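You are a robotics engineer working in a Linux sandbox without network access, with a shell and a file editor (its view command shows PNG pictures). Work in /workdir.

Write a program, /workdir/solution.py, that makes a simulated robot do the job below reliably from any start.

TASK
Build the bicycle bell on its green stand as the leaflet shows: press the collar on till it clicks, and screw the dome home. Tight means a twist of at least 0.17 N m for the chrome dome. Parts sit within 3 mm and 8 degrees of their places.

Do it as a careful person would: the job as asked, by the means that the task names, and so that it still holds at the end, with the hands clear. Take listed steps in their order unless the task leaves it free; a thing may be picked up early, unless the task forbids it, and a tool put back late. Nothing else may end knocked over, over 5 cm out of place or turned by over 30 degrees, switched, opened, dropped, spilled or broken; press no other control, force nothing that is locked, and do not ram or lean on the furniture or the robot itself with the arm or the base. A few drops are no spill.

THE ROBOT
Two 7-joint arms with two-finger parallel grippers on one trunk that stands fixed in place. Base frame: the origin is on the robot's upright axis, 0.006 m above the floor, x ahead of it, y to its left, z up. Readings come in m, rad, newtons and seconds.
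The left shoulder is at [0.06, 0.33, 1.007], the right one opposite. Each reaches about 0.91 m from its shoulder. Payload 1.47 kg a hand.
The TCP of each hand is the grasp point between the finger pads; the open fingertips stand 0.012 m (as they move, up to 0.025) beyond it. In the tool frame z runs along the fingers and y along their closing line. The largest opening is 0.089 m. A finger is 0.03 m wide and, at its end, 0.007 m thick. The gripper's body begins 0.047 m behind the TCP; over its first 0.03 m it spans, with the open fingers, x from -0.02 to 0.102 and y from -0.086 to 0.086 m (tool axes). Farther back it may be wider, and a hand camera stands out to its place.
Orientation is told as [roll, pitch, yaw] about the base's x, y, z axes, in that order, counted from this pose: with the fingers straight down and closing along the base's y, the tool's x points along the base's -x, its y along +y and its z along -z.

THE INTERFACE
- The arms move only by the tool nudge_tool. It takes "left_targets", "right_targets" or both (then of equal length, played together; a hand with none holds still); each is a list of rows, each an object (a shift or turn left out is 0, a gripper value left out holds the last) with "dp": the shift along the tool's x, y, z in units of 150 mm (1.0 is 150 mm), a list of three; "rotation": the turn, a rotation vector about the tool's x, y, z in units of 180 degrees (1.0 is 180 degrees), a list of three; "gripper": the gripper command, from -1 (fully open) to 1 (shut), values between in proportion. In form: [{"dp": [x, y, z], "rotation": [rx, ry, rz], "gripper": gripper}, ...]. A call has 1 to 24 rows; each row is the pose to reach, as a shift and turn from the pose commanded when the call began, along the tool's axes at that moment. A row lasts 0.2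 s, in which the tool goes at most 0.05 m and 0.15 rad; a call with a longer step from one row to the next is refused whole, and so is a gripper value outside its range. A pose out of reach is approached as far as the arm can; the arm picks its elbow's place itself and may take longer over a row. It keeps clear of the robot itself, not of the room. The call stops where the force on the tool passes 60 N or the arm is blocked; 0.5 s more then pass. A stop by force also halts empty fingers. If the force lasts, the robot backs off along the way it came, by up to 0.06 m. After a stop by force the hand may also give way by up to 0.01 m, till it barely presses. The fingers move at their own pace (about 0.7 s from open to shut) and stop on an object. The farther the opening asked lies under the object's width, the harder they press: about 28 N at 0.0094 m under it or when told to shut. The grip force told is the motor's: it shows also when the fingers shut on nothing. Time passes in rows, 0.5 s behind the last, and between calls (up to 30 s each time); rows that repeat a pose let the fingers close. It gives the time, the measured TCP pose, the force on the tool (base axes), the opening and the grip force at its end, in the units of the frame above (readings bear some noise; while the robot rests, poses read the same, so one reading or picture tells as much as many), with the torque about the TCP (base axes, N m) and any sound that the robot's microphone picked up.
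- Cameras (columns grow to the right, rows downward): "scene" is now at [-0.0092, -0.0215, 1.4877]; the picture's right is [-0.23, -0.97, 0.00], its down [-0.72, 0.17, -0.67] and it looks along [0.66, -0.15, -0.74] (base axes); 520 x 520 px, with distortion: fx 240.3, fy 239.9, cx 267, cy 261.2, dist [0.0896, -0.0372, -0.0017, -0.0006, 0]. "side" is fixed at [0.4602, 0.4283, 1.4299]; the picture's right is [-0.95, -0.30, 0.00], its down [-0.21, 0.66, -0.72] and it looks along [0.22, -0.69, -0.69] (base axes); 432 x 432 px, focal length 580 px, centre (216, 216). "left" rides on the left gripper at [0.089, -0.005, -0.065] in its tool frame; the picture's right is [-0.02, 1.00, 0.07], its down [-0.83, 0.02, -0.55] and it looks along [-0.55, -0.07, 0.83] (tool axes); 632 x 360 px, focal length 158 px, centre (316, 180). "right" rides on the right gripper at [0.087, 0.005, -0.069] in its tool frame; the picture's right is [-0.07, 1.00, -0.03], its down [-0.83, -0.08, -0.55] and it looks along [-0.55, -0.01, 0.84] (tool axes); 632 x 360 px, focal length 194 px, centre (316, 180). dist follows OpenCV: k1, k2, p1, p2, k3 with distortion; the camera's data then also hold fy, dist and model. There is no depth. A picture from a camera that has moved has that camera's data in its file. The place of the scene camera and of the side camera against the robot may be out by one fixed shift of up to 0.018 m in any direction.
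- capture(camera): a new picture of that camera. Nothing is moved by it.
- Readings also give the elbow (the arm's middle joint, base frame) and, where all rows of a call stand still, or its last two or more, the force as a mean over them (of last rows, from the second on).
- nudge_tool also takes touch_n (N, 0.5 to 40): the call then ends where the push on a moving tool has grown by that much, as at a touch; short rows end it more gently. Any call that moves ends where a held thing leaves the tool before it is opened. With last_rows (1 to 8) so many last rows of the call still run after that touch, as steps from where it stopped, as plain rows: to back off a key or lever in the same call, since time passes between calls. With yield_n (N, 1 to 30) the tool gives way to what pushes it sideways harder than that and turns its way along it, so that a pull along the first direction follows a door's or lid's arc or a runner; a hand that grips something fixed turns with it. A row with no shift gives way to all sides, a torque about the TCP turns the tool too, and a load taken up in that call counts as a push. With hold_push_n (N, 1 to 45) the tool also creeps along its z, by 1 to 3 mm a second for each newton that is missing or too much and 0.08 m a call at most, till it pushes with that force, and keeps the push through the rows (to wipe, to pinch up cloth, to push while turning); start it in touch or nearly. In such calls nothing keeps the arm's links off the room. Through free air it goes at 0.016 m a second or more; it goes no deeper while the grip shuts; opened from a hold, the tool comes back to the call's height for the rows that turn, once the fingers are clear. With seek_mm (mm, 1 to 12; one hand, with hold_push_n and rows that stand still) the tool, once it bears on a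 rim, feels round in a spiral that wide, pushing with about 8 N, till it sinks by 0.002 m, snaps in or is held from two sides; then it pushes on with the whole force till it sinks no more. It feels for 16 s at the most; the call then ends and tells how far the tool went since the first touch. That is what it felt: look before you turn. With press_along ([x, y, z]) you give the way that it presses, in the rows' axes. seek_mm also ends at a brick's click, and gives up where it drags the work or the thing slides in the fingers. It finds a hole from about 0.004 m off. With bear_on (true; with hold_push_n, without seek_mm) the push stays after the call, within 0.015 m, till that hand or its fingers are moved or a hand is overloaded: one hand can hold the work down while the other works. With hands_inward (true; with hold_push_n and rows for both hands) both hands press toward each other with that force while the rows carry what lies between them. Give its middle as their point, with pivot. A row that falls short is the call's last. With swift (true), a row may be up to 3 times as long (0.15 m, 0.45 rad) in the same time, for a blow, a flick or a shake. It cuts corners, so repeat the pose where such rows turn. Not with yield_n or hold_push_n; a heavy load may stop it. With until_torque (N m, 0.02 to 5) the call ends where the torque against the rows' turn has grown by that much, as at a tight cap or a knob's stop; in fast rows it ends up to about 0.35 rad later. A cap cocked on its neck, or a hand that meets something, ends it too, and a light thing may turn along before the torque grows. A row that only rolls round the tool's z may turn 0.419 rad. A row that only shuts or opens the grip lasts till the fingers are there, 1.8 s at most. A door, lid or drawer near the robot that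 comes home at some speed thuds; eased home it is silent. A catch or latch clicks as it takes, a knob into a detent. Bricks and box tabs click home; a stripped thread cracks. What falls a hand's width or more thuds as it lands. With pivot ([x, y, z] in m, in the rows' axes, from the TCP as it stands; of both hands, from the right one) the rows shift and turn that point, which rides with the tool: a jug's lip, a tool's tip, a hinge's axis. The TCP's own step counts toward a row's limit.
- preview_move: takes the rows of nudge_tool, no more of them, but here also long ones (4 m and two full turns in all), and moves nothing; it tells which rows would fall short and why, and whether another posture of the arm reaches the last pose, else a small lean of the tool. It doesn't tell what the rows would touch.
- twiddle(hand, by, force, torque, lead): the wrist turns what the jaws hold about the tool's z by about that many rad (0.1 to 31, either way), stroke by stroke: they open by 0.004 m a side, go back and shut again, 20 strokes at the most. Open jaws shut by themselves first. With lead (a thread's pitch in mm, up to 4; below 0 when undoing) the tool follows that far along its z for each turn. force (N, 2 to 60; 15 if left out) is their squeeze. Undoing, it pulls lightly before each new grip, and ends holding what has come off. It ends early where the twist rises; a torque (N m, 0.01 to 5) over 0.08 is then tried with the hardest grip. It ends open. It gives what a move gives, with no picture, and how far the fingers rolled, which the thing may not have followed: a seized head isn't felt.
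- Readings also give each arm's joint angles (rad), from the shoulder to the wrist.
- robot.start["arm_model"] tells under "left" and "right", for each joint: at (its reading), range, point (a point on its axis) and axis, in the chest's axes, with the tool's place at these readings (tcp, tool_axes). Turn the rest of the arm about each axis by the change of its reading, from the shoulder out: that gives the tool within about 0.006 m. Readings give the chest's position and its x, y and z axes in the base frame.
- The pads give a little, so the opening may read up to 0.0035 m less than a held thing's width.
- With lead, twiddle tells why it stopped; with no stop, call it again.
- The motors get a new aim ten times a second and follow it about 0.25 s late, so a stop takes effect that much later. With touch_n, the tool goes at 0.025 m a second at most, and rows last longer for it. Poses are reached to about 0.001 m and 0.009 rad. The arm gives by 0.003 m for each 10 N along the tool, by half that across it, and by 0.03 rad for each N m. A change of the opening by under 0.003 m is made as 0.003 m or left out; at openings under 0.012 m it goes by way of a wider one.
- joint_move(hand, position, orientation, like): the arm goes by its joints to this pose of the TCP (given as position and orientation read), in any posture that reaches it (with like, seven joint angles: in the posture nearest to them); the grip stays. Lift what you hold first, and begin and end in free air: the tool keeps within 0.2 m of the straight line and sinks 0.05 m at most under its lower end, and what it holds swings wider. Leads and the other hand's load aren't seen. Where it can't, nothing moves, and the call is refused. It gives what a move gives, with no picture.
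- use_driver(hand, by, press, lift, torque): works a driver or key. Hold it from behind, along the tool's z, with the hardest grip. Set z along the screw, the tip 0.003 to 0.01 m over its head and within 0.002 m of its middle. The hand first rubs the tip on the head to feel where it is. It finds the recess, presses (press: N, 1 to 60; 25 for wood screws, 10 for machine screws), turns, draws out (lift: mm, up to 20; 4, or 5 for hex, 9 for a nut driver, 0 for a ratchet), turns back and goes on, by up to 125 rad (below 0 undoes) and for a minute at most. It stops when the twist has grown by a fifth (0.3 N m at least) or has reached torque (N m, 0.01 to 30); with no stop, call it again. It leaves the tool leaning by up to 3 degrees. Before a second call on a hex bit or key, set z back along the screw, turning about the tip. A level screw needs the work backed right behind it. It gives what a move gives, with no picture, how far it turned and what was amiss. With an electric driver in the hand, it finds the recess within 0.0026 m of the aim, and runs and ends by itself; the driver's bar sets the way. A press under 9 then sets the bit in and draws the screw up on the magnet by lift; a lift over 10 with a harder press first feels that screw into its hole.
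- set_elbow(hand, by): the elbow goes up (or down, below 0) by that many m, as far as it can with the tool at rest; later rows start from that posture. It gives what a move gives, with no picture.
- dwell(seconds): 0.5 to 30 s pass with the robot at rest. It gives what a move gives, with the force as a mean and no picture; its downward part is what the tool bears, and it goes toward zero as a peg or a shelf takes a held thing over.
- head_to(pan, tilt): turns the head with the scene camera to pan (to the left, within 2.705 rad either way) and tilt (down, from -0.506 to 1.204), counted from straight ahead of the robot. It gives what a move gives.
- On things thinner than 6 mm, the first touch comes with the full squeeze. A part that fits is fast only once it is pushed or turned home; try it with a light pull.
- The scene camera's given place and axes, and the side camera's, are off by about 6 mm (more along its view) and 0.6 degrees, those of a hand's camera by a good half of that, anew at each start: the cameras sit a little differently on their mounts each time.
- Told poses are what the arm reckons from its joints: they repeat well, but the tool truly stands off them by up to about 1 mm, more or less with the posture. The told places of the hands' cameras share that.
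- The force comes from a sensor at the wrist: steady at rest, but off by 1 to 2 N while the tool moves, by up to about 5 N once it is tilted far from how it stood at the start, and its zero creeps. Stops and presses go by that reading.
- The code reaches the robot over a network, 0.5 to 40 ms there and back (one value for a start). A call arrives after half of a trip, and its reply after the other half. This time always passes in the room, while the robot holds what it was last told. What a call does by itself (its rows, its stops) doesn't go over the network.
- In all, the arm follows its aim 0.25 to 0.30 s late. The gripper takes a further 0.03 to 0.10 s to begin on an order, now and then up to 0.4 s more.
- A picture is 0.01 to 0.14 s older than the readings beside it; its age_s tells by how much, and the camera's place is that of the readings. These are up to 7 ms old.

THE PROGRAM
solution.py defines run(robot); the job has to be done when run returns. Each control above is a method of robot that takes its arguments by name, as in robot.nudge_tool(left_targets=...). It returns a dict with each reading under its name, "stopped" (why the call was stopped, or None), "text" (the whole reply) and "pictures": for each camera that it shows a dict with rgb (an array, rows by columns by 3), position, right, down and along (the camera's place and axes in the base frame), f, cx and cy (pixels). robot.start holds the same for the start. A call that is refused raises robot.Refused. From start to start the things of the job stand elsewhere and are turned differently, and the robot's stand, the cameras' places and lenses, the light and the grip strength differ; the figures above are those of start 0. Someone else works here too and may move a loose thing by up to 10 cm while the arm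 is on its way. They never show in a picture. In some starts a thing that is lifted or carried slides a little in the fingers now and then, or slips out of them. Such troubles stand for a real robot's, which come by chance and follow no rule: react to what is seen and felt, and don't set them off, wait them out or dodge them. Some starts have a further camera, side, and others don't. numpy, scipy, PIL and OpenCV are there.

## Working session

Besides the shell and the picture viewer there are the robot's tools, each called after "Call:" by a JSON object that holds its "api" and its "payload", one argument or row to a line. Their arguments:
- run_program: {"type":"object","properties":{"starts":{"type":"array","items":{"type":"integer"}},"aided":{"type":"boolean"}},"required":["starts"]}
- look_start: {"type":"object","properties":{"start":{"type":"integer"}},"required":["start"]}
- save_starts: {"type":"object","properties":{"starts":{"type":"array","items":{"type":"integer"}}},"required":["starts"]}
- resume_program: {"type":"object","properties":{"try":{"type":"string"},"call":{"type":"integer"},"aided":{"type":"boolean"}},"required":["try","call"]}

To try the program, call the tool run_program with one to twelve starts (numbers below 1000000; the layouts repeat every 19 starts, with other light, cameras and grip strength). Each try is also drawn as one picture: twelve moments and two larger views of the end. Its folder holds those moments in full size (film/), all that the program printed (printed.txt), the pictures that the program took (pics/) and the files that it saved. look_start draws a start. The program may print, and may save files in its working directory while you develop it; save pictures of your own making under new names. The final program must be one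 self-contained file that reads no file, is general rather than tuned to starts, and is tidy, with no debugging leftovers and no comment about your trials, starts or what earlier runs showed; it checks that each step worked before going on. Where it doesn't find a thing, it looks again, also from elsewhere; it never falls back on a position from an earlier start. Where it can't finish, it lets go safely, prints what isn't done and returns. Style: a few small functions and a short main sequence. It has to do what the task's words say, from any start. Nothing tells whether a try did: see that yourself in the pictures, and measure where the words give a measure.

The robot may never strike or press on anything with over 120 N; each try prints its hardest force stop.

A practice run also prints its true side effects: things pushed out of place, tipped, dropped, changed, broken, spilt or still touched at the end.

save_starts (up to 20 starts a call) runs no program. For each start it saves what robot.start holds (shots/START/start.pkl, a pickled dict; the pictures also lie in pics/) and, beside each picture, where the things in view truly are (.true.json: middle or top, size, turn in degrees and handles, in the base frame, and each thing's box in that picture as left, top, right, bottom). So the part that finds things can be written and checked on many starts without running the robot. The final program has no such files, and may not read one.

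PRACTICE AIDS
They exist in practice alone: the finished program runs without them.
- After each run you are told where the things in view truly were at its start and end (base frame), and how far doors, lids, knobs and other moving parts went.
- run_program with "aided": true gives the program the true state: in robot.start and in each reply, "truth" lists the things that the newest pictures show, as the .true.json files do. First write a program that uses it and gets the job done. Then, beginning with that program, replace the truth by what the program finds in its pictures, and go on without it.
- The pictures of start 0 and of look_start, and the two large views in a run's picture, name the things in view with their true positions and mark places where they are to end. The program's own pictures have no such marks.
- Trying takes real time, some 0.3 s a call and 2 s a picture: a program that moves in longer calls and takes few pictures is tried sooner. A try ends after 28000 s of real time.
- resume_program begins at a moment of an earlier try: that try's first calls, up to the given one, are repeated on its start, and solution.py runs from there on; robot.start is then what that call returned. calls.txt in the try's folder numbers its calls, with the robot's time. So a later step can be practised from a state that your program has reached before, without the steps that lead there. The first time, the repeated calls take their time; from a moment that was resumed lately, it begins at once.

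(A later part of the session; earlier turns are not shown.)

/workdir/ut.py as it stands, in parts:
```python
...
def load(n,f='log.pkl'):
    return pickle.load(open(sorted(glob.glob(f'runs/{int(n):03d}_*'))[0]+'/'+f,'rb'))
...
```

View /workdir/runs/068_start129/film.png

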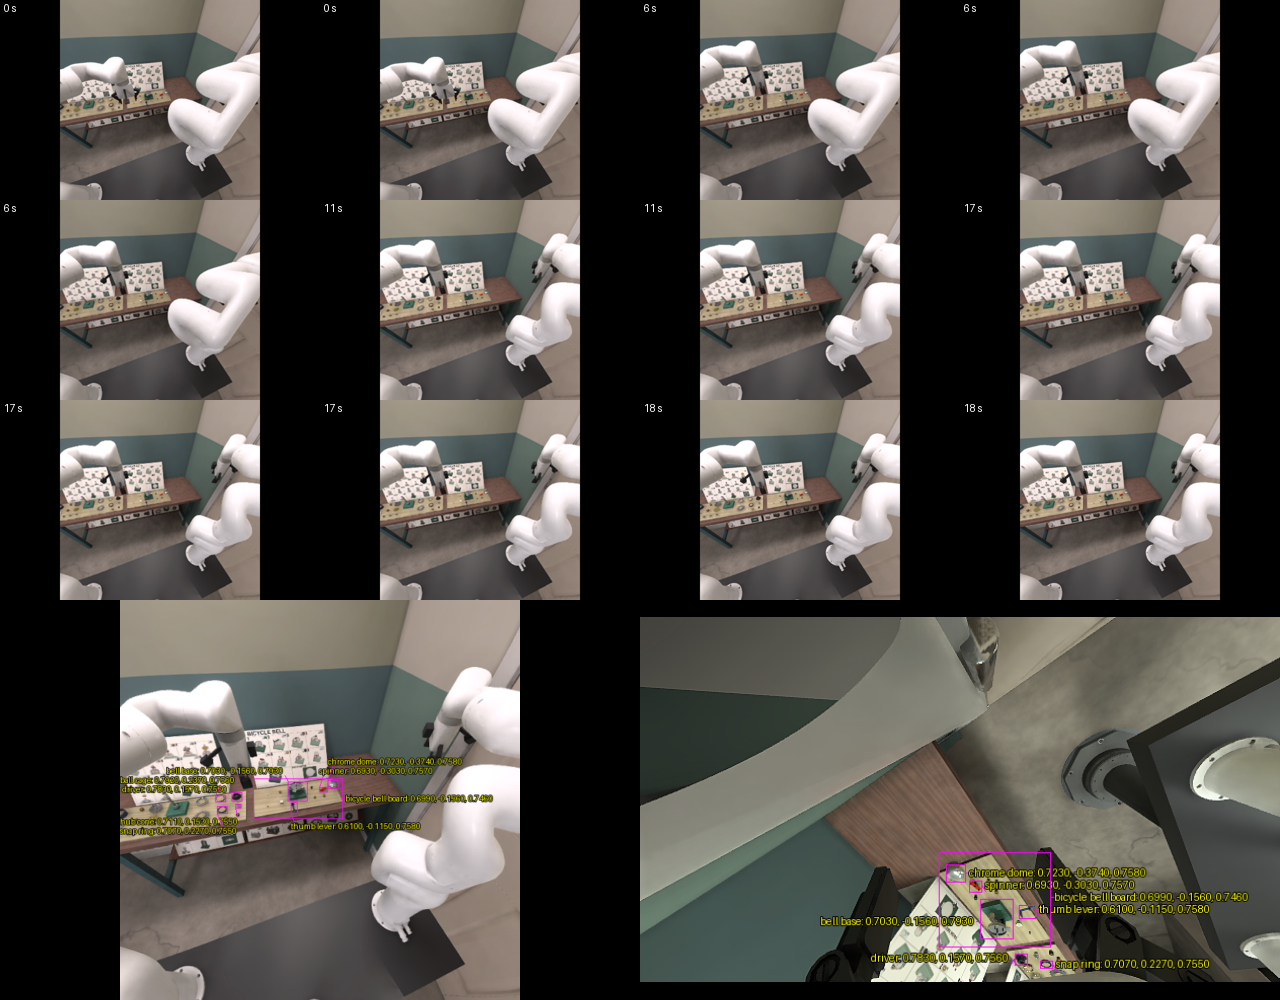

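View /workdir/runs/068_start134/film.png

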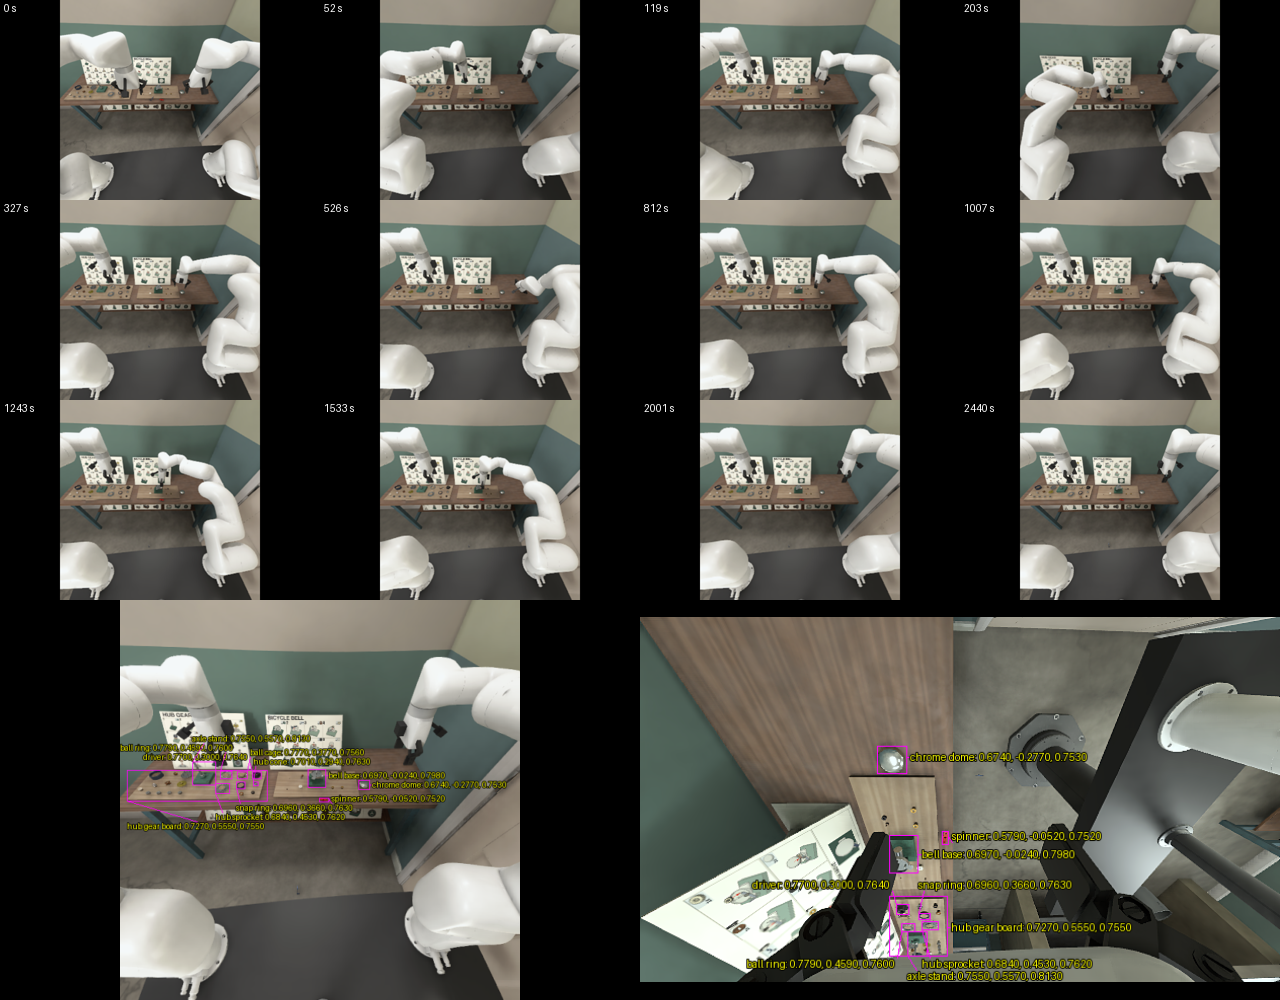

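```bash
cd /workdir; cat runs/068_start129/calls.txt; ls runs/068_start129/pics; cat src/b_kit.py; ls shots
```

```text
1 6.2 s joint_move
2 8.0 s joint_move
3 9.1 s nudge_tool
4 10.3 s nudge_tool
5 11.4 s nudge_tool
6 12.5 s dwell
7 13.5 s dwell
8 14.9 s nudge_tool
9 15.7 s joint_move
10 16.9 s nudge_tool
11 17.9 s joint_move
000_left.json
000_left.png
000_right.json
000_right.png
000_scene.json
000_scene.png
000_side.json
000_side.png


# ---------------------------------------------------------------- the kit
# The stand's frame has its origin on the board under the post, x to the right and y toward the leaflet.
# A part's frame has its origin at the lower end of its bore. The figures are those of a kit of size 1.

FOOT, FLOOR, RIM, SHOULDER, POST_TOP = 19.1, 63.2, 69.3, 77.5, 90.3
LEVER_PIN, COG_PIN, PIN_TOP = (-2.0, -18.25), (13.72, 0.0), 73.8
SPINNER_ARM, BAR, COLLAR = 17.2, 14.5, 7.6
ROUND = 24
BOARD_X, BOARD_Y, BOARD_THICKNESS = (-222.6, 222.6), (-101.0, 91.0), 12.2
PEGS = [("spring", -86, 35.7, 6.0, 6.0), ("cog", -86, -40.5, 5.0, 4.2), ("collar", 86, 30, 5.8, 4.6),
        ("ring", 86, -46, 8.2, 4.7), ("ring", 136, -46, 8.2, 4.7), (None, -159, -51, 6, 3.5), (None, -154, 30, 6, 3)]

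# Mean and spread of the parts' tints, counted from a grey as bright as the board.
LOOKS = {"lever": ((-0.8, -0.11, -0.22), (0.45, 0.11, 0.13)), "spring": ((-0.55, 0.38, 0.46), (0.4, 0.12, 0.22)),
         "cog": ((0.3, 0.03, 0.05), (0.3, 0.035, 0.05)), "spinner": ((-0.8, 1.15, 0.06), (0.55, 0.4, 0.35)),
         "ring": ((-0.35, 0.22, 0.66), (0.5, 0.08, 0.24)), "collar": ((-0.95, 0.06, 0.05), (0.42, 0.055, 0.085)),
         "dome": ((-0.08, 0.0, 0.01), (0.35, 0.05, 0.045))}


def stand_shape(size):
    def pin(radius, bottom, top, x=0.0, y=0.0):
        return lathe((radius, bottom), (radius, top - 0.9), (radius - 0.9, top), x=x, y=y, sides=12)

    rim = [circle(radius, RIM, -96, 227, 72) for radius in (27.15, 28.35)]
    wall = [np.vstack([circle(r, z, a, a + 19, 1) for r in (27.6, 28.3) for z in (FLOOR - 1, RIM - 0.1)])
            for a in range(-96, 227, 19)]
    tab = prism([(-19.2, -20), (-27.7, -28.3), (-19.4, -35.6), (-9, -38.6), (-6.2, -27)], (FLOOR - 1.8, FLOOR))
    return Shape([box((-45.55, 45.55), (-35.3, 35.3), (0, FOOT)), box((-38.5, -24.8), (-13.7, 13.7), (FOOT, 56.7)),
                  lathe((10.5, -24.8), (10.5, 36.4), x=45.4, sides=16)[:, ::-1],
                  lathe((28.35, 60.5), (27.15, FLOOR), sides=48), tab,
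                  pin(2.03, FLOOR, PIN_TOP, *LEVER_PIN), pin(2.03, FLOOR, PIN_TOP, *COG_PIN),
                  lathe((3.2, FLOOR), (3.2, SHOULDER), sides=12), pin(2.58, SHOULDER, POST_TOP)],
                 rim, wall, size, step=1.8)


def board_shape(size):
    return Shape([box(BOARD_X, BOARD_Y, (-BOARD_THICKNESS, 0))], size=size, step=5)


def boards_shape(size, next_edge):
    """The kit's board and the one to its left."""
    heights = (-size * BOARD_THICKNESS, 0)
    return Shape([box(*size * np.array([BOARD_X, BOARD_Y]), heights), box((-400, next_edge), (-114, 106), heights)],
                 step=2.5)


def surroundings_shape(size, next_edge):
    """What stands about the board: the table, the next kit, the wall, the leaflets and the pegs."""
    table, back = -BOARD_THICKNESS * size, 106
    slope = [(back, table), (back + 150, table + 280), (400, table + 280), (400, table)]
    pegs = [size * lathe((radius, 0), (radius, top), x=x, y=y, sides=10)
            for _, x, y, z, r in PEGS for radius, top in ((r, z), (r - 2.4, z + 3.5))]
    return Shape([box((-900, 600), (-145, 400), (-200, table)), box((-900, next_edge - 25), (-110, 150), (0, 26)),
                  box((-900, -480), (-110, 150), (0, 130)),
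                  box((560, 600), (-600, 400), (0, 110)), box((490, 600), (-600, 400), (110, 600)),
                  np.array([(x, y, z) for x in (-900, 340) for y, z in slope]),
                  box((-900, next_edge + 4), (-118, 110), (table, 3)), *pegs], step=20)


class Part:
    """A loose part. A hold is (frame, width): the jaws close along the frame's y, on its origin.

    The first of the holds is the one for fitting; entry is how far over its seat the part meets its pin,
    and slack how far it slides down by itself. Twins are the moves that leave the part looking as it did.
    """

    def __init__(self, name, size, solids, bore, holds, seat, entry, slack=0.0, symmetry=ROUND, reversible=False):
        self.name, self.symmetry, self.entry, self.slack = name, symmetry, size * entry, slack
        self.shape = Shape(solids, [circle(*bore)] if bore else [], size=size, step=3 if name == "dome" else 1.2)
        self.holds = [(shift(*size * np.array(point)) @ frame, size * width) for point, frame, width in holds]
        self.seat = shift(*size * np.array(seat[:3])) @ turn(z=seat[3] * DEG)
        self.flip = about(self.shape.middle, turn(x=np.pi))
        self.twins = [turn(z=2 * np.pi * n / symmetry) @ over
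                      for over in (np.eye(4), self.flip)[:1 + reversible] for n in range(symmetry)]
        cloud = CHANCE.uniform(self.shape.sparse.min(0), self.shape.sparse.max(0), (1500, 3))
        self.flesh = cloud[self.shape.distances(cloud) < 0][:100]
        self.pose, self.lost, self.fitted, self.loose = np.eye(4), True, False, name in ("collar", "dome")
        self.captive, self.goes, self.turned, self.false_spots, self.failed_picks = False, 0, 0.0, [], []

    def middle(self):
        return apply(self.pose, self.shape.middle)


def kit_parts(size):
    """The parts in the leaflet's order."""
    across, along, flat = np.eye(4), turn(z=np.pi / 2), turn(x=np.pi / 2)
    sector = apply(turn(z=10.9 * DEG), prism([(3, -2.8), (3, 2.8), (20.2, 4.2), (20.2, -4.2)], (0, 2)))
    lever = [lathe((3.62, 0), (3.62, 7.2), sides=16), box((-30.6, -3.6), (-4, 4), (0, 2)),
             box((-32.75, -30.6), (-7.7, 7.7), (0, 21)), sector]
    ends = (-SPINNER_ARM, SPINNER_ARM)
    spinner = [lathe((4.76, 0), (4.76, 11.6), sides=16), np.vstack([lathe((6, 11.6), (6, BAR), x=x) for x in ends]),
               *[lathe((1.97, BAR), (1.97, 20.4), (1.4, 21), x=x, sides=12) for x in ends]]
    crown = [(29.5 * np.cos(a) ** 0.89, 7.35 + 15.4 * np.sin(a) ** 0.89) for a in np.linspace(0, 1.4, 7)]
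    return [
        Part("lever", size, lever, (2.6, 7.2),
             [*[((-31.7, y, z), along, 2.15) for y, z in ((0, 10), (-3.5, 16.5), (3.5, 16.5), (-5, 10), (5, 10))],
              ((-31.7, 0, 16), across, 15.4), ((0, 0, 4.5), across, 7.3), ((0, 0, 3.6), flat, 7.2),
              *[((-17, y, 1), flat, 2) for y in (-2, 2)]],
             (*LEVER_PIN, FLOOR, 35.8), PIN_TOP - FLOOR, symmetry=1),
        Part("spring", size, [lathe((5.65, 0), (5.65, 8.1))], (4.3, 8.1),
             [((0, 0, 5.6), across, 11.4), ((0, 2.5, 4), flat, 8.1)],
             (*LEVER_PIN, FLOOR + 2, 103), PIN_TOP - FLOOR - 2, slack=2.8, reversible=True),
        Part("cog", size, [lathe((8.75, 4), (8.75, 9.5)), lathe((4, 0), (4, 10.2), sides=16)], (2.2, 10.2),
             [((0, 0, 6), across, 18), ((0, 0, 8.5), across, 18), ((0, 7, 6.75), flat, 5.5)],
             (*COG_PIN, FLOOR, 12), PIN_TOP - FLOOR, slack=3),
        Part("spinner", size, spinner, (3.52, BAR),
             [((0, 0, 13), across, 12), ((0, 0, 13), along, 46.4), ((0, 0, 5), along, 9.5),
              *[((10, y, 13), flat, 2.9) for y in (-3.5, 3.5)]], (0, 0, FLOOR, 0), POST_TOP - FLOOR, symmetry=2),
        *[Part("ring", size, [lathe((6.55, 0), (6.55, 4.1))], (2.8, 4.1),
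               [((0, 0, 2.9), across, 13.4), ((0, 0, 4.6), across, 13.4), ((0, 3, 2), flat, 4.1)],
               (x, 0, FLOOR + BAR, 0), 6.5, reversible=True) for x in ends],
        Part("collar", size, [lathe((6.05, 0), (6.05, COLLAR))], (3.1, COLLAR),
             [((0, 0, 5.3), across, 12), ((0, 0, 1.8), across, 12), ((0, 2.5, COLLAR / 2), flat, COLLAR)],
             (0, 0, FLOOR + BAR, 0), POST_TOP - FLOOR - BAR, slack=4),
        Part("dome", size, [lathe((29.5, 0), *crown, sides=36)], None, [((0, 0, z), across, 59) for z in (3.8, 6.3)],
             (0, 0, RIM + 1, 98), POST_TOP - RIM - 1)]


def fingertip(opening):
    """How far the fingertips stand beyond the TCP: the fingers swing on links."""
    return np.sqrt(55 ** 2 - (opening / 2 - 9) ** 2) - 30.8


@functools.cache
def finger_cores(opening):
    """Points well inside the ends of the fingers."""
    across = np.outer((-1, 1), opening / 2 + np.array([3, 5, 7])).ravel()
    return box(np.linspace(-13.5, 13.5, 15), across, fingertip(opening) - np.array([0.5, 4, 10]))


@functools.cache
def jaw_solids(opening):
    tip, half, solids = fingertip(opening), opening / 2, []
    for side in (-1, 1):
        links = [box((-16, 16), (half + 2, half + 25), (tip - 42,)), box((-18, 18), (10, half + 48), (tip - 75,))]
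        solids += [solid * (1, side, 1) for solid in (box((-15, 15), (half, half + 7), (tip - 42, tip)),
                                                      box((-9, 9), (half, half + 12), (tip - 42, tip - 8)),
                                                      np.vstack(links))]
    return solids + [np.vstack([box((-22, 22), (-45, 45), (-47,)), box((-40, 40), (-62, 62), (-105, -250))])]


@functools.cache
def jaw_shape(opening):
    return Shape(jaw_solids(opening), step=50)


@functools.cache
def hand_shape(opening):
    extras = [box((-62, -30), (-30, 30), (-150, -72)), box((66, 114), (-32, 32), (-100, -44))]
    return Shape(jaw_solids(opening) + extras, step=9)


def pad_shape(opening):
    """The far and lower edges of the pads' faces, which the hand's own camera sees against the room."""
    tip = fingertip(opening)
    lines = [np.array([(-14.7, y, tip - 30), (-14.7, y, tip - 3)]) for y in (-opening / 2 - 0.15, opening / 2 + 0.15)]
    lines += [np.array([(-12, line[0, 1], tip), (12, line[0, 1], tip)]) for line in lines]
    return Shape([], [line * (-1, 1, -1) for line in lines], [box((0, 1), (0, 1), (300, 301))])
0
1
10
11
12
13
14
15
16
17
18
19
2
20
21
22
23
24
25
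26
27
28
29
3
30
31
32
33
34
35
36
37
4
5
53
6
7
8
9
```

Call:
{"api": "save_starts", "payload": {
  "starts": [129,134,1000,1001,1002,1003,1004,1005,1006,1007,1008,1009,1010,1011,1012,1013,1014,1015,1016,1017]
}}

```text
shots/129: start.pkl, pics/000_scene.true.json, pics/000_right.true.json, pics/000_left.true.json, pics/000_side.true.json
shots/134: start.pkl, pics/000_scene.true.json, pics/000_right.true.json, pics/000_left.true.json, pics/000_side.true.json
shots/1000: start.pkl, pics/000_scene.true.json, pics/000_right.true.json, pics/000_left.true.json, pics/000_side.true.json
shots/1001: start.pkl, pics/000_scene.true.json, pics/000_right.true.json, pics/000_left.true.json, pics/000_side.true.json
shots/1002: start.pkl, pics/000_scene.true.json, pics/000_right.true.json, pics/000_left.true.json, pics/000_side.true.json
shots/1003: start.pkl, pics/000_scene.true.json, pics/000_right.true.json, pics/000_left.true.json, pics/000_side.true.json
shots/1004: start.pkl, pics/000_scene.true.json, pics/000_right.true.json, pics/000_left.true.json, pics/000_side.true.json
shots/1005: start.pkl, pics/000_scene.true.json, pics/000_right.true.json, pics/000_left.true.json, pics/000_side.true.json
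shots/1006: start.pkl, pics/000_scene.true.json, pics/000_right.true.json, pics/000_left.true.json, pics/000_side.true.json
shots/1007: start.pkl, pics/000_scene.true.json, pics/000_right.true.json, pics/000_left.true.json, pics/000_side.true.json
shots/1008: start.pkl, pics/000_scene.true.json, pics/000_right.true.json, pics/000_left.true.json, pics/000_side.true.json
shots/1009: start.pkl, pics/000_scene.true.json, pics/000_right.true.json, pics/000_left.true.json, pics/000_side.true.json
shots/1010: start.pkl, pics/000_scene.true.json, pics/000_right.true.json, pics/000_left.true.json, pics/000_side.true.json
shots/1011: start.pkl, pics/000_scene.true.json, pics/000_right.true.json, pics/000_left.true.json, pics/000_side.true.json
shots/1012: start.pkl, pics/000_scene.true.json, pics/000_right.true.json, pics/000_left.true.json, pics/000_side.true.json
shots/1013: start.pkl, pics/000_scene.true.json, pics/000_right.true.json, pics/000_left.true.json, pics/000_side.true.json
shots/1014: start.pkl, pics/000_scene.true.json, pics/000_right.true.json, pics/000_left.true.json, pics/000_side.true.json
shots/1015: start.pkl, pics/000_scene.true.json, pics/000_right.true.json, pics/000_left.true.json, pics/000_side.true.json
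shots/1016: start.pkl, pics/000_scene.true.json, pics/000_right.true.json, pics/000_left.true.json, pics/000_side.true.json
shots/1017: start.pkl, pics/000_scene.true.json, pics/000_right.true.json, pics/000_left.true.json, pics/000_side.true.json
```

```bash
cd /workdir && cat src/f_find.py
```

```text
# ---------------------------------------------------------------- finding the stand

def blur(image, sigma):
    return cv2.GaussianBlur(np.asarray(image, np.float32), (0, 0), sigma)


def peaks(scores, count, apart):
    """The indices of the highest peaks."""
    tops = np.argwhere(scores == maximum_filter(scores, apart))
    return sorted(map(tuple, tops), key=lambda top: -scores[top])[:count]


def green_patches(views):
    """The places in the work space where the pictures agree on a green patch of the stand's size."""
    points = np.array([plane((400, 900, 8), (-500, 500, 8), z) for z in range(700, 840, 10)])
    green = -np.ma.stack([view.tints_at(points)[..., 1] for view in views]).clip(-0.2, 0.05).mean(0).filled(0)
    scores = np.array([blur(layer, 3) - 1.5 * blur(layer, 8) for layer in green])
    return [points[top] for top in peaks(scores, 6, (9, 11, 11))]


def fit_kit(hands, views, pose, size, errors, reaches):
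    """Fits the stand's pose, the kit's size and the errors of the hands. Gives the agreement and these."""
    stand, board = stand_shape(size), board_shape(size)
    layers = [(view, *layer) for view in views for layer in ((stand, ()), (board, [(stand, pose)]))]
    pads = [(view, pad_shape(view.opening), None) for view in views[::2]]

    def changed(change):
        return pose @ shift(*change[:3]) @ turn(z=change[3] * DEG), size * (1 + change[4]), errors + change[5:]

    def place(change):
        new_pose, new_size, new_errors = changed(change)
        for hand, error in zip(hands, np.split(new_errors, 2)):
            hand.set_errors(error[:6], error[6:])
        grown = new_pose @ np.diag([new_size / size] * 3 + [1])
        return [grown] * len(layers) + [view.tool @ DOWN for view, _, _ in pads]

    change = fit(layers + pads, place, [10, 10, 10, 8, 0.05] + [3, 3, 5, 0.3, 0.3, 0.3, 0.3, 0.3, 0.3] * 2, reaches)
    shares = [view.agreement(shape, pose, screens) for (view, shape, screens), pose in zip(layers, place(change))]
    return np.mean(shares), *changed(change)


def spot_stand(hands, views):
    """The stand's pose, the kit's size and the errors of the hands, roughly; None if it is not in the pictures."""
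    for point in green_patches(views):
        facing = np.arctan2(point[1], point[0]) - np.pi / 2
        poses = [shift(*point + z * UP) @ turn(z=facing + skew * DEG) for z in (-8, 12) for skew in (-10, 0, 10)]
        fits = [fit_kit(hands, views, pose, 1.0, np.zeros(18), (10, 8, 8, 6, 5, 4, 3, 2)) for pose in poses]
        agreement, *best = max(fits, key=lambda found: found[0])
        if agreement > 0.45:
            return best
    return None


def find_stand(bench):
    """Looks over the table from on high, from new places until the stand shows."""
    for ahead, inward in ((80, (30, 230)), (20, (0, 130)), (-40, (60, 200))):
        views = []
        for hand, side in zip(bench.hands, (1, -1)):
            for way in inward:
                hand.glide(shift(*at(hand.home) + (ahead, -side * way, 0)) @ turn(y=-35 * DEG) @ turn(z=np.pi) @ DOWN)
                views.append(hand.look())
            hand.glide(hand.home)
        if found := spot_stand(bench.hands, views):
            return fit_kit(bench.hands, views, *found, (2,)), views
    raise Trouble("the green stand is not to be seen")


def measure_kit(bench):
    """Looks at the stand from all round, which also tells how the cameras sit on the hands."""
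    bench.park()
    (expected, pose, size, errors), overview = find_stand(bench)
    bench.set_kit(pose, size)
    for hand in bench.hands:
        hand.glide(hand.home)
    sights = [(hand, bench.viewpoint(hand, apply(pose, (0, 0, RIM + 10)), distance, roll, pitch))
              for hand in bench.hands
              for roll, distance, pitch in ((-2.3, 190, 0), (-1.5, 110, -20), (-0.7, 190, 20), (0, 115, 0),
                                            (0.7, 190, -20), (1.5, 130, 15), (2.3, 115, -10))]
    views = [view for hand, sight in sights for view in bench.look_from(hand, sight)]
    agreement, pose, size, _ = fit_kit(bench.hands, views or overview, pose, size, errors, (8, 6, 5, 4, 3, 2, 2, 2))
    say('kit', agreement, expected, at(pose), at(pose) - at(bench.pose), size, len(views), _)  #dev
    if agreement < 0.8 * expected or len(views) < 9:
        raise Trouble("the stand cannot be measured")
    bench.set_kit(pose, size)
    bench.clarity = agreement
    learn_backdrops(bench, overview + views)


def learn_backdrops(bench, views):
    """Notes how the board, the table, the bell's steel floor and the stand's foot look to each camera."""
    def usual_tint(hand, area):
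        points, screens = apply(bench.pose, bench.size * area + 0.2 * UP), [(bench.stand, bench.pose)]
        tints = np.ma.vstack([view.tints_at(points, screens) for view in views if view.hand is hand])
        return np.median(tints.data[tints[..., 0].filled(GLARE) < GLARE], axis=0)

    areas = [plane((-200, 200, 12), (-90, 80, 12), 0), plane((245, 420, 8), (-100, 90, 8), -BOARD_THICKNESS),
             plane((-16, 16, 2), (-16, 16, 2), FLOOR), plane((-42, 43, 4), (-32, 33, 4), FOOT)]
    for hand in bench.hands:
        hand.backdrops = [usual_tint(hand, area) for area in areas]
        hand.bell = apply(bench.pose, bench.size * circle(36, FLOOR))


# ---------------------------------------------------------------- finding the parts

def likeness(view, name):
    """For each pixel, the chance that it shows such a part."""
    def density(mean, spread):
        return np.exp(-0.5 * (((view.tints - mean) / spread) ** 2).sum(2)) / np.prod(spread)

    if name not in view.likeness:
        board, table, steel, green = view.hand.backdrops
        grey = board + (0, 0.8, 0.8) * (steel - board)
        parts = {other: density(grey + mean, spread) for other, (mean, spread) in LOOKS.items()
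                 if {name, other} != {"cog", "dome"}}
        bell = cv2.fillConvexPoly(np.zeros(view.rgb.shape[:2]), view.pixels(view.hand.bell).astype(np.int32), 1)
        backdrop = sum(weight * density(mean - (0.15, 0, 0), (0.35, 0.035, 0.045))
                       for mean, weight in ((board, 1), (table, 1), (steel, bell * (name != "dome"))))
        backdrop += density(green, (0.4, 0.07, 0.06))
        view.likeness[name] = blur(parts[name] / (0.8 * parts[name] + 0.2 * sum(parts.values()) + backdrop + 0.3), 0.8)
    return view.likeness[name]


def colour_cover(views, part, poses):
    """For each pose, how far the pictures have the part's colour where it would be."""
    points = part.flesh @ poses[:, :3, :3].transpose(0, 2, 1) + poses[:, None, :3, 3]
    return np.mean([sample(likeness(view, part.name), view.pixels(points)).mean(1) for view in views], axis=0)


def likely_spots(bench, views, part):
    """The places on the bench that look most like the part."""
    points = bench.ground.points + 6 * UP
    seen = [view.shows(points.reshape(-1, 3), bench.things(part)[1:]).reshape(points.shape[:2]) for view in views]
    chances = [sample(likeness(view, part.name), view.pixels(points)) for view in views]
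    chance = np.sum(np.multiply(seen, chances), axis=0) / (np.sum(seen, axis=0) + 0.5)
    if norm(part.middle() - apply(bench.pose, RIM * UP)) > 80:
        chance[points[..., 2] > at(bench.pose)[2] + 10] *= 0.15
    width = {"dome": 7, "lever": 3, "spinner": 3}.get(part.name, 1.7)
    x, y, _ = np.moveaxis(apply(inv(bench.board_pose), points), 2, 0)
    scores = (blur(chance, width) - blur(chance, 3 * width)) * (x > bench.next_edge - 8) * (y > -130) * (y < 112)
    for shape, pose in bench.things(part)[3:]:
        near = norm(points - apply(pose, shape.middle), axis=2) < shape.radius + 15
        scores[near] *= shape.distances(apply(inv(pose), points[near] - 4 * UP)) > 4
    for spot in part.false_spots:
        scores *= norm(points - spot, axis=2) > 15
    for place in [part.pose, *bench.pegs(part)]:
        scores *= 1 + np.exp(-norm((points - at(place))[..., :2], axis=2) / 40)
    return [points[top] for top in peaks(scores, 4, 15)]


def climb(bench, views, part, spot, tipping, count):
    """Resting poses near the spot in which the part covers its own colour, the best first."""
    skin = part.shape.sparse - part.shape.middle
    skin = skin[skin[:, 2] < skin[:, 2].min() + 1] if tipping < 0.5 else skin

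    def settle(turns, middles):
        points = skin @ turns.transpose(0, 2, 1) + middles[:, None]
        heights = middles[:, 2] + (bench.ground.under(points) - points[..., 2]).max(1)
        poses = np.tile(np.eye(4), (count, 1, 1))
        poses[:, :3, :3] = turns
        poses[:, :3, 3] = np.c_[middles[:, :2], heights] - turns @ part.shape.middle
        return poses, colour_cover(views, part, poses) - 0.004 * heights

    def spin(angle):
        return Rotation.from_rotvec(CHANCE.normal(0, angle, (count, 3)) * (tipping, tipping, 1)).as_matrix()

    poses, scores = settle(spin(2), spot + CHANCE.normal(0, 4, (count, 3)))
    for step in np.geomspace(1, 0.08, 90):
        middles = poses[:, :3, :3] @ part.shape.middle + poses[:, :3, 3] + CHANCE.normal(0, 5 * step, (count, 3))
        new_poses, new_scores = settle(spin(0.5 * step) @ poses[:, :3, :3], middles)
        better = new_scores > scores
        poses[better], scores[better] = new_poses[better], new_scores[better]
    return poses[np.argsort(-scores)]


def lowest_pose(bench, part, spot):
    """How a part that is put down upright on the spot comes to rest: it may lean on a board's edge."""
    tilts = box(range(-24, 25, 3), range(-24, 25, 3), (0,)) * DEG
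    poses = [shift(*spot) @ turn(*tilt) @ shift(*-part.shape.middle) for tilt in tilts]
    skins = [apply(pose, part.shape.sparse) for pose in poses]
    rises = [np.max(bench.ground.under(skin) - skin[:, 2]) for skin in skins]
    return shift(z=min(rises)) @ poses[np.argmin(rises)]


def distinct(part, poses, count):
    """The first poses that differ from each other."""
    kept = []
    for pose in poses:
        if len(kept) < count and all(np.trace((inv(other) @ pose @ same)[:3, :3]) < 2.9
                                     for other in kept for same in part.twins):
            kept.append(pose)
    return kept


def match(views, part, pose, screens):
    """How well the pictures show the part at this pose (0 to 1). Chrome mirrors the board, so its edges are faint."""
    edges = np.mean([view.agreement(part.shape, pose, screens) for view in views])
    return edges * np.sqrt(colour_cover(views, part, pose[None])[0]) * (1.3 if part.name == "dome" else 1)


def in_sight(views, part, pose, screens):
    return np.mean([view.shows(apply(pose, part.flesh), screens) for view in views]) > 0.5


def recognise(bench, views, part, spot):
    """How well the part is seen near the spot, and its pose."""
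    screens = bench.things(part)[1:]

    def standing(pose):
        pose = fit_pose(views, part.shape, pose, [2, 2, 0.1, 0.001, 0.001, 10], screens=screens)
        return 1.15 * match(views, part, pose, screens), pose

    def lying(pose):
        for reaches in ((5, 4, 3, 2), (3, 2, 2)):
            skin = apply(pose, part.shape.sparse)
            pose = shift(z=-max(0, np.min(skin[:, 2] - bench.ground.under(skin)))) @ pose
            pose = fit_pose(views, part.shape, pose, [2, 2, 0.2, 5, 5, 10], reaches, screens)
        return match(views, part, pose, screens), pose

    def free(pose):
        inside = [shape.distances(apply(inv(place) @ pose, part.flesh)) < -0.5 for shape, place in bench.things(part)]
        return np.any(inside, axis=0).mean() < 0.5 and all(
            norm(apply(pose, part.shape.middle) - other.middle()) > 10
            for other in bench.parts if other.name == part.name and other is not part and not other.lost)

    seats = [bench.seat(part) @ shift(z=height) for height in ((0, 3) if part.name == "dome" else (0,))]
    upright = [place for place in seats + bench.pegs(part) if norm(at(place) - spot) < 22]
    upright += list(climb(bench, views, part, spot, 0, 30)[:6:2])
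    tipped = distinct(part, climb(bench, views, part, spot, 0.1, 40), 2)
    if part.name == "dome":
        middle = apply(tipped[0], part.shape.middle)
        tipped = [lowest_pose(bench, part, middle + offset) for offset in box((-6, 0, 6), (-6, 0, 6), (0,))]
        tipped += [shift(*at(pose)[:2], bench.ground.under(at(pose))) @ part.flip for pose in tipped]
    else:
        tipped += distinct(part, climb(bench, views, part, spot, 1, 200), 10)
    if not part.lost:
        tipped.append(part.pose)
    found = [(quality * free(pose), pose) for quality, pose in [*map(standing, upright), *map(lying, tipped)]]
    quality, pose = max(found, key=lambda one: one[0])
    # The collar looks alike both ways up, so it is taken to lie as it last did.
    turned_over = part.name == "collar" and pose[:3, 2] @ (part.pose[:3, 2] + 0.3 * UP) < 0
    return quality, pose @ part.flip if turned_over else pose


def next_edge(bench, views):
    """Where the neighbouring board ends, to the left of the kit."""
    local = plane((-330, bench.size * BOARD_X[0] - 10, 1), (-70, 70, 4), 0)
    unlike = [abs(view.tints_at(apply(bench.board_pose, local)) - view.hand.backdrops[0]).sum(2) for view in views]
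    profile = np.ma.median(np.ma.vstack(unlike), axis=0).filled(0)
    return local[0, 2 + np.argmax(profile[4:] - profile[:-4]), 0]


def search(bench, views, part):
    """Looks through pictures of the bench for a part whose place is not known."""
    found = [(0.2, part.pose)]
    for rank, spot in enumerate(likely_spots(bench, views, part)):
        square = spot + box((-8, 0, 8), (-8, 0, 8), (0,))
        clear = [view for view in views if view.shows(square, [(bench.stand, bench.pose)]).sum() > 5]
        if clear and found[-1][0] < 0.45:
            quality, pose = recognise(bench, clear, part, spot)
            found.append((quality * 0.8 ** rank, pose))
    quality, part.pose = max(found, key=lambda one: one[0])
    part.lost = quality <= 0.2
    say('search', part.name, np.array([one[0] for one in found[1:]]), check(part))  #dev


def track_stand(bench, views):
    """Keeps up with the stand, which is loose, and with what is fitted on it. Tells how far it has gone."""
    screens = bench.things()[3:] + [(hand.load.shape, hand.pose @ hand.grip) for hand in bench.hands if hand.load]

    def rated(pose, *reaches):
        spread = np.array([1, 1, 0.001, 0.0001, 0.0001, 1]) * max(reaches, default=1)
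        pose = fit_pose(views, bench.stand, pose, spread, (*reaches, 4, 3, 2, 2), screens)
        agreement = np.mean([view.agreement(bench.stand, pose, screens) for view in views]) / bench.clarity
        return agreement * (0.7 if norm(at(pose) - at(bench.pose)) > 40 else 1), pose

    found = [rated(bench.pose)]
    if found[0][0] < 0.58 and len(views) > 1:
        found += [rated(shift(*(point - at(bench.pose))[:2]) @ bench.pose @ turn(z=skew * DEG), 10, 8, 8, 6, 5)
                  for point in [at(bench.pose), *green_patches(views)[:2]] for skew in range(-45, 46, 15)]
    agreement, pose = max(found, key=lambda one: one[0])
    way = at(pose) - at(bench.pose)
    say(' stand', agreement, len(found), way[:2], heading(inv(bench.pose) @ pose) / DEG)  #dev
    if agreement < 0.46:
        raise Trouble("the stand is not where it was")
    if len(views) == 1:
        pose = shift(*-way / 2) @ pose
    for part in bench.parts:
        if part.fitted:
            part.pose = pose @ inv(bench.pose) @ part.pose
    bench.pose = pose
    bench.ground = Ground(bench)
    return norm(way)


def swivelled_pose(views, part, screens):
    """The pose of a part that may have turned on its pin."""
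    poses = np.array([part.pose @ turn(z=angle * DEG) for angle in sorted(range(-90, 90, 3), key=abs)])
    covers = colour_cover(views, part, poses)
    start = poses[np.argmax(covers > covers.max() - 0.03)]
    change = fit([(view, part.shape, screens) for view in views], lambda change: [start @ nudge(change)] * len(views),
                 [0.15, 0.15, 0.01, 0.001, 0.001, 3], (4, 3, 2, 2))
    return start @ turn(z=change[5] * DEG)


def track_fitted(bench, views):
    """Sees whether the fitted parts that can swivel or jump off have stayed in their places."""
    uncovered = bench.parts[:1] if bench.on_pin(bench.parts[-1]) else bench.parts
    for part in [part for part in uncovered if part.fitted]:
        screens = bench.things(part)[2:]
        part.pose = bench.seat(part) if part.symmetry == ROUND else swivelled_pose(views, part, screens)
        if part.name == "ring" and in_sight(views, part, part.pose, screens):
            part.lost = match(views, part, part.pose, screens) < 0.15
        part.fitted = bench.seated(part)
        if part.name in ('lever', 'spinner', 'ring'): say('  ', part.name, heading(inv(bench.seat(part)) @ part.pose) / DEG, match(views, part, part.pose, screens), part.fitted)  #dev
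    bench.ground = Ground(bench)


def survey_bench(bench, distance):
    """Pictures of the whole bench, with the places of the stand and the boards brought up to date."""
    right, middle, left = (bench.inspect(apply(bench.board_pose, (x, -20, 0)), distance, 2) for x in (210, 0, -190))
    views = right + middle + left
    track_stand(bench, middle)
    bench.board_pose = fit_pose(views, board_shape(bench.size), bench.board_pose, [3, 3, 0.001, 0.0001, 0.0001, 1],
                                (8, 6, 4, 3, 2), bench.things()[2:])
    bench.set_next_edge(next_edge(bench, left))
    say('edge', next_edge(bench, left), at(inv(bench.pose) @ bench.board_pose), heading(inv(bench.pose) @ bench.board_pose) / DEG)  #dev
    return views


def survey_bell(bench, distance):
    """Pictures of the bell and the stand's foot from all round."""
    views = bench.inspect(apply(bench.pose, RIM * UP), distance - 90, 4)
    track_stand(bench, views)
    track_fitted(bench, views)
    return views


def review(bench, part, hands=None):
    """Looks at the bell and notes how this part sits on its pin, and whether the others have stayed."""
    views = bench.inspect(apply(bench.seat(part), part.shape.middle), hands=hands)
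    track_stand(bench, views)
    screens = bench.things(part)[2:]
    poses = [fit_pose(views, part.shape, bench.seat(part) @ shift(z=height), [1, 1, 1, 2, 2, 6], screens=screens)
             for height in np.arange(0, part.entry + 2, 3)]
    qualities = [match(views, part, pose, screens) * 0.93 ** rank for rank, pose in enumerate(poses)]
    part.pose, part.lost = poses[np.argmax(qualities)], max(qualities) < (0.36 if part.name == "dome" else 0.2)
    say('review', part.name, np.array(qualities), at(inv(bench.seat(part)) @ part.pose), heading(inv(bench.seat(part)) @ part.pose) / DEG, check(part))  #dev
    track_fitted(bench, views)


def confirm(bench, part, last_pose):
    """Takes a close look where the part seems to be, and tells whether it is there."""
    views = bench.inspect(part.middle(), pitch=-30 if part.name == "dome" else 0, least=0)
    quality, pose = recognise(bench, views, part, part.middle()) if views else (0, last_pose)
    say('confirm', part.name, quality, check(part, pose))  #dev
    part.false_spots.append(part.middle())
    part.pose, part.lost = (pose, False) if quality > 0.27 else (last_pose, True)
    return not part.lost


def locate(bench, part):
    """Finds the part's pose; if it is not where it was, searches the bench from new places."""
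    last_pose, part.false_spots = part.pose, []
    near_bell = norm(at(last_pose) - apply(bench.pose, RIM * UP)) < 80
    if near_bell and (part.lost or part.turned):
        review(bench, part)
    if not part.lost and confirm(bench, part, last_pose):
        return
    surveys = [survey_bell, survey_bench] if near_bell else [survey_bench, survey_bell]
    for distance, survey in itertools.product((220, 190, 270), surveys):
        views = survey(bench, distance)
        for _ in range(3):
            for other in sorted(bench.parts, key=lambda other: -other.shape.radius):
                if other.lost and (other.name == part.name or survey is survey_bench):
                    search(bench, views, other)
            if part.lost:
                break
            if confirm(bench, part, last_pose):
                return
    part.goes += 5
    raise Trouble(f"the {part.name} is not to be seen")
```

```bash
cd /workdir && cat > t_starts.py <<'E'
import pickle,glob,json,numpy as np,sys
np.set_printoptions(precision=2,suppress=True,linewidth=200)
S=sorted(int(d.split('/')[1]) for d in glob.glob('shots/*'))
for s in sorted(S,key=lambda s:(s%19,s)):
    st=pickle.load(open(f'shots/{s}/start.pkl','rb'))
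    T={}
    for f in glob.glob(f'shots/{s}/pics/*.true.json'):
        j=json.load(open(f)); j=j if isinstance(j,list) else j.get('things',j)
        for t in j: T[t['name']]=t
    b=T.get('bell base') or T.get('bicycle bell board')
    print(s%19,s,'L',np.array(st['left_position']),np.array(st['left_orientation']),'R',np.array(st['right_position']),np.array(st['right_orientation']),'head',np.array(st['head pan, tilt']),'bell',None if b is None else (np.array(b.get('middle')),[v for k,v in b.items() if 'turn' in k or 'yaw' in k]), 'side' in st['pictures'])
E
python3 t_starts.py | sed 's/\[ *-\?0\. \+-\?0\. \+-\?0\. *\]//g; s/array//'
```

```text
0 0 L [0.38 0.09 1.07]  R [ 0.45 -0.36  1.02]  head [-0.23  0.83] bell ((None, dtype=object), [-95.0]) True
0 19 L [0.37 0.12 1.11]  R [ 0.35 -0.18  1.11]  head [-0.27  0.83] bell None True
0 1007 L [0.39 0.05 1.07]  R [ 0.4  -0.23  1.05]  head [-0.26  0.65] bell ((None, dtype=object), [-95.0]) True
1 1 L [0.42 0.19 1.07]  R [ 0.43 -0.16  1.04]  head [-0.13  0.83] bell ((None, dtype=object), [-93.0]) True
1 20 L [0.42 0.2  1.04]  R [ 0.43 -0.18  1.06]  head [0.04 0.86] bell ((None, dtype=object), [-93.0]) True
1 134 L [0.37 0.13 1.1 ]  R [ 0.4  -0.24  1.06]  head [-0.06  0.82] bell None True
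1 1008 L [0.43 0.17 1.03]  R [ 0.4  -0.23  1.07]  head [0.07 0.94] bell ((None, dtype=object), [-93.0]) True
2 2 L [0.46 0.03 1.05]  R [ 0.38 -0.26  1.12]  head [-0.21  0.83] bell ((None, dtype=object), [-98.0]) True
2 21 L [0.39 0.04 1.07]  R [ 0.43 -0.4   1.05]  head [-0.22  0.84] bell ((None, dtype=object), [-98.0]) True
2 1009 L [0.46 0.03 0.99]  R [ 0.41 -0.39  1.06]  head [-0.07  0.74] bell ((None, dtype=object), [-98.0]) True
3 3 L [0.4  0.23 1.06]  R [ 0.39 -0.05  1.09]  head [0.15 0.82] bell ((None, dtype=object), [-78.0]) True
3 22 L [0.36 0.29 1.11]  R [ 0.39 -0.07  1.08]  head [0.18 0.85] bell None True
3 1010 L [0.46 0.27 1.02]  R [ 0.38 -0.09  1.09]  head [0.06 0.93] bell ((None, dtype=object), [-78.0]) True
4 4 L [0.46 0.27 1.02]  R [ 0.39 -0.07  1.1 ]  head [0.24 0.62] bell ((None, dtype=object), [-77.0]) True
4 23 L [0.4  0.24 1.11]  R [ 0.46 -0.08  1.04]  head [0.1  0.69] bell ((None, dtype=object), [-77.0]) True
4 1011 L [0.46 0.27 1.01]  R [ 0.51 -0.09  1.03]  head [-0.07  0.74] bell ((None, dtype=object), [-77.0]) True
5 5 L [0.39 0.05 1.05]  R [ 0.4  -0.24  1.09]  head [-0.12  0.79] bell ((None, dtype=object), [-101.0]) True
5 24 L [0.39 0.05 1.06]  R [ 0.38 -0.26  1.12]  head [-0.05  0.62] bell ((None, dtype=object), [-101.0]) True
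5 1012 L [0.38 0.1  1.09]  R [ 0.4  -0.24  1.05]  head [-0.18  0.8 ] bell ((None, dtype=object), [-101.0]) True
6 6 L [0.42 0.19 1.02]  R [ 0.42 -0.2   1.08]  head [-0.03  0.88] bell ((None, dtype=object), [-76.0]) True
6 25 L [0.42 0.2  1.08]  R [ 0.44 -0.16  1.04]  head [-0.22  0.65] bell ((None, dtype=object), [-76.0]) True
6 1013 L [0.46 0.19 1.08]  R [ 0.41 -0.21  1.06]  head [0.03 0.82] bell ((None, dtype=object), [-76.0]) True
7 7 L [0.39 0.05 1.05]  R [ 0.46 -0.45  1.02]  head [-0.16  0.79] bell ((None, dtype=object), [-100.0]) True
7 26 L [0.46 0.03 0.98]  R [ 0.4  -0.35  1.05]  head [-0.07  0.53] bell ((None, dtype=object), [-100.0]) True
7 1014 L [0.39 0.06 1.06]  R [ 0.39 -0.26  1.09]  head [-0.18  0.78] bell None True
8 8 L [0.41 0.22 1.08]  R [ 0.44 -0.14  1.02]  head [-0.07  0.85] bell ((None, dtype=object), [-75.0]) True
8 27 L [0.37 0.28 1.11]  R [ 0.46 -0.08  1.01]  head [0.07 0.85] bell ((None, dtype=object), [-75.0]) True
8 1015 L [0.38 0.27 1.1 ]  R [ 0.39 -0.05  1.1 ]  head [0.08 0.88] bell None True
9 9 L [0.41 0.27 1.12]  R [ 0.38 -0.1   1.11]  head [0.29 0.79] bell ((None, dtype=object), [-76.0]) True
9 28 L [0.5  0.42 1.03]  R [ 0.38 -0.08  1.08]  head [0.12 0.71] bell None True
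9 1016 L [0.42 0.26 1.03]  R [ 0.5  -0.09  1.02]  head [0.19 0.84] bell ((None, dtype=object), [-76.0]) True
10 10 L [0.46 0.   1.12]  R [ 0.44 -0.47  1.01]  head [-0.4   0.85] bell ((None, dtype=object), [-104.0]) True
10 29 L [0.39 0.03 1.07]  R [ 0.42 -0.43  1.08]  head [-0.36  0.85] bell ((None, dtype=object), [-104.0]) True
10 1017 L [ 0.46 -0.01  1.11]  R [ 0.45 -0.46  1.01]  head [-0.34  0.83] bell ((None, dtype=object), [-104.0]) True
11 11 L [0.39 0.05 1.06]  R [ 0.4  -0.24  1.08]  head [-0.13  0.79] bell ((None, dtype=object), [-98.0]) True
11 30 L [0.44 0.13 1.02]  R [ 0.35 -0.3   1.1 ]  head [-0.08  0.8 ] bell ((None, dtype=object), [-98.0]) True
12 12 L [0.44 0.14 1.05]  R [ 0.4  -0.23  1.09]  head [-0.29  0.85] bell ((None, dtype=object), [-83.0]) True
12 31 L [0.44 0.14 1.04]  R [ 0.57 -0.3   1.01]  head [-0.   0.8] bell ((None, dtype=object), [-83.0]) True
12 1000 L [0.43 0.16 1.07]  R [ 0.46 -0.2   1.01]  head [-0.16  0.87] bell ((None, dtype=object), [-83.0]) True
13 13 L [0.39 0.07 1.11]  R [ 0.35 -0.3   1.1 ]  head [-0.22  0.8 ] bell ((None, dtype=object), [-101.0]) True
13 32 L [0.46 0.03 1.1 ]  R [ 0.49 -0.41  1.06]  head [-0.21  0.83] bell ((None, dtype=object), [-101.0]) True
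13 1001 L [0.39 0.03 1.05]  R [ 0.43 -0.4   1.07]  head [-0.27  0.83] bell ((None, dtype=object), [-101.0]) True
14 14 L [0.37 0.11 1.07]  R [ 0.44 -0.3   1.05]  head [-0.23  0.93] bell ((None, dtype=object), [-94.0]) True
14 33 L [0.39 0.06 1.11]  R [ 0.45 -0.26  1.03]  head [-0.32  0.91] bell ((None, dtype=object), [-94.0]) True
14 1002 L [0.39 0.06 1.1 ]  R [ 0.45 -0.25  1.09]  head [-0.25  0.85] bell ((None, dtype=object), [-94.0]) True
15 15 L [0.39 0.04 1.08]  R [ 0.35 -0.3   1.11]  head [-0.44  0.8 ] bell None True
15 34 L [0.45 0.12 1.02]  R [ 0.39 -0.25  1.05]  head [-0.36  0.9 ] bell ((None, dtype=object), [-94.0]) True
15 53 L [0.46 0.05 1.  ]  R [ 0.49 -0.41  1.01]  head [-0.24  0.68] bell ((None, dtype=object), [-94.0]) True
15 129 L [0.46 0.03 1.01]  R [ 0.22 -0.58  1.06]  head [-0.33  0.83] bell ((None, dtype=object), [-94.0]) True
15 1003 L [0.53 0.09 1.03]  R [ 0.4  -0.35  1.09]  head [-0.23  0.8 ] bell ((None, dtype=object), [-94.0]) True
16 16 L [0.48 0.1  1.03]  R [ 0.44 -0.31  1.06]  head [-0.21  0.74] bell ((None, dtype=object), [-90.0]) True
16 35 L [0.46 0.06 0.98]  R [ 0.44 -0.28  1.09]  head [-0.17  0.7 ] bell ((None, dtype=object), [-90.0]) True
16 1004 L [0.38 0.11 1.1 ]  R [ 0.55 -0.31  1.03]  head [-0.13  1.01] bell ((None, dtype=object), [-90.0]) True
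17 17 L [0.38 0.08 1.09]  R [ 0.48 -0.34  1.  ]  head [-0.06  0.86] bell ((None, dtype=object), [-89.0]) True
17 36 L [0.37 0.12 1.1 ]  R [ 0.49 -0.36  1.01]  head [-0.04  1.03] bell ((None, dtype=object), [-89.0]) True
17 1005 L [0.45 0.1  1.01]  R [ 0.45 -0.29  1.02]  head [0.03 0.88] bell ((None, dtype=object), [-89.0]) True
18 18 L [0.38 0.08 1.06]  R [ 0.44 -0.3   1.05]  head [-0.03  0.77] bell ((None, dtype=object), [-95.0]) True
18 37 L [0.45 0.09 1.03]  R [ 0.39 -0.3   1.05]  head [-0.2   0.91] bell ((None, dtype=object), [-95.0]) True
18 1006 L [0.38 0.1  1.07]  R [ 0.38 -0.26  1.08]  head [-0.13  0.82] bell ((None, dtype=object), [-95.0]) True
```

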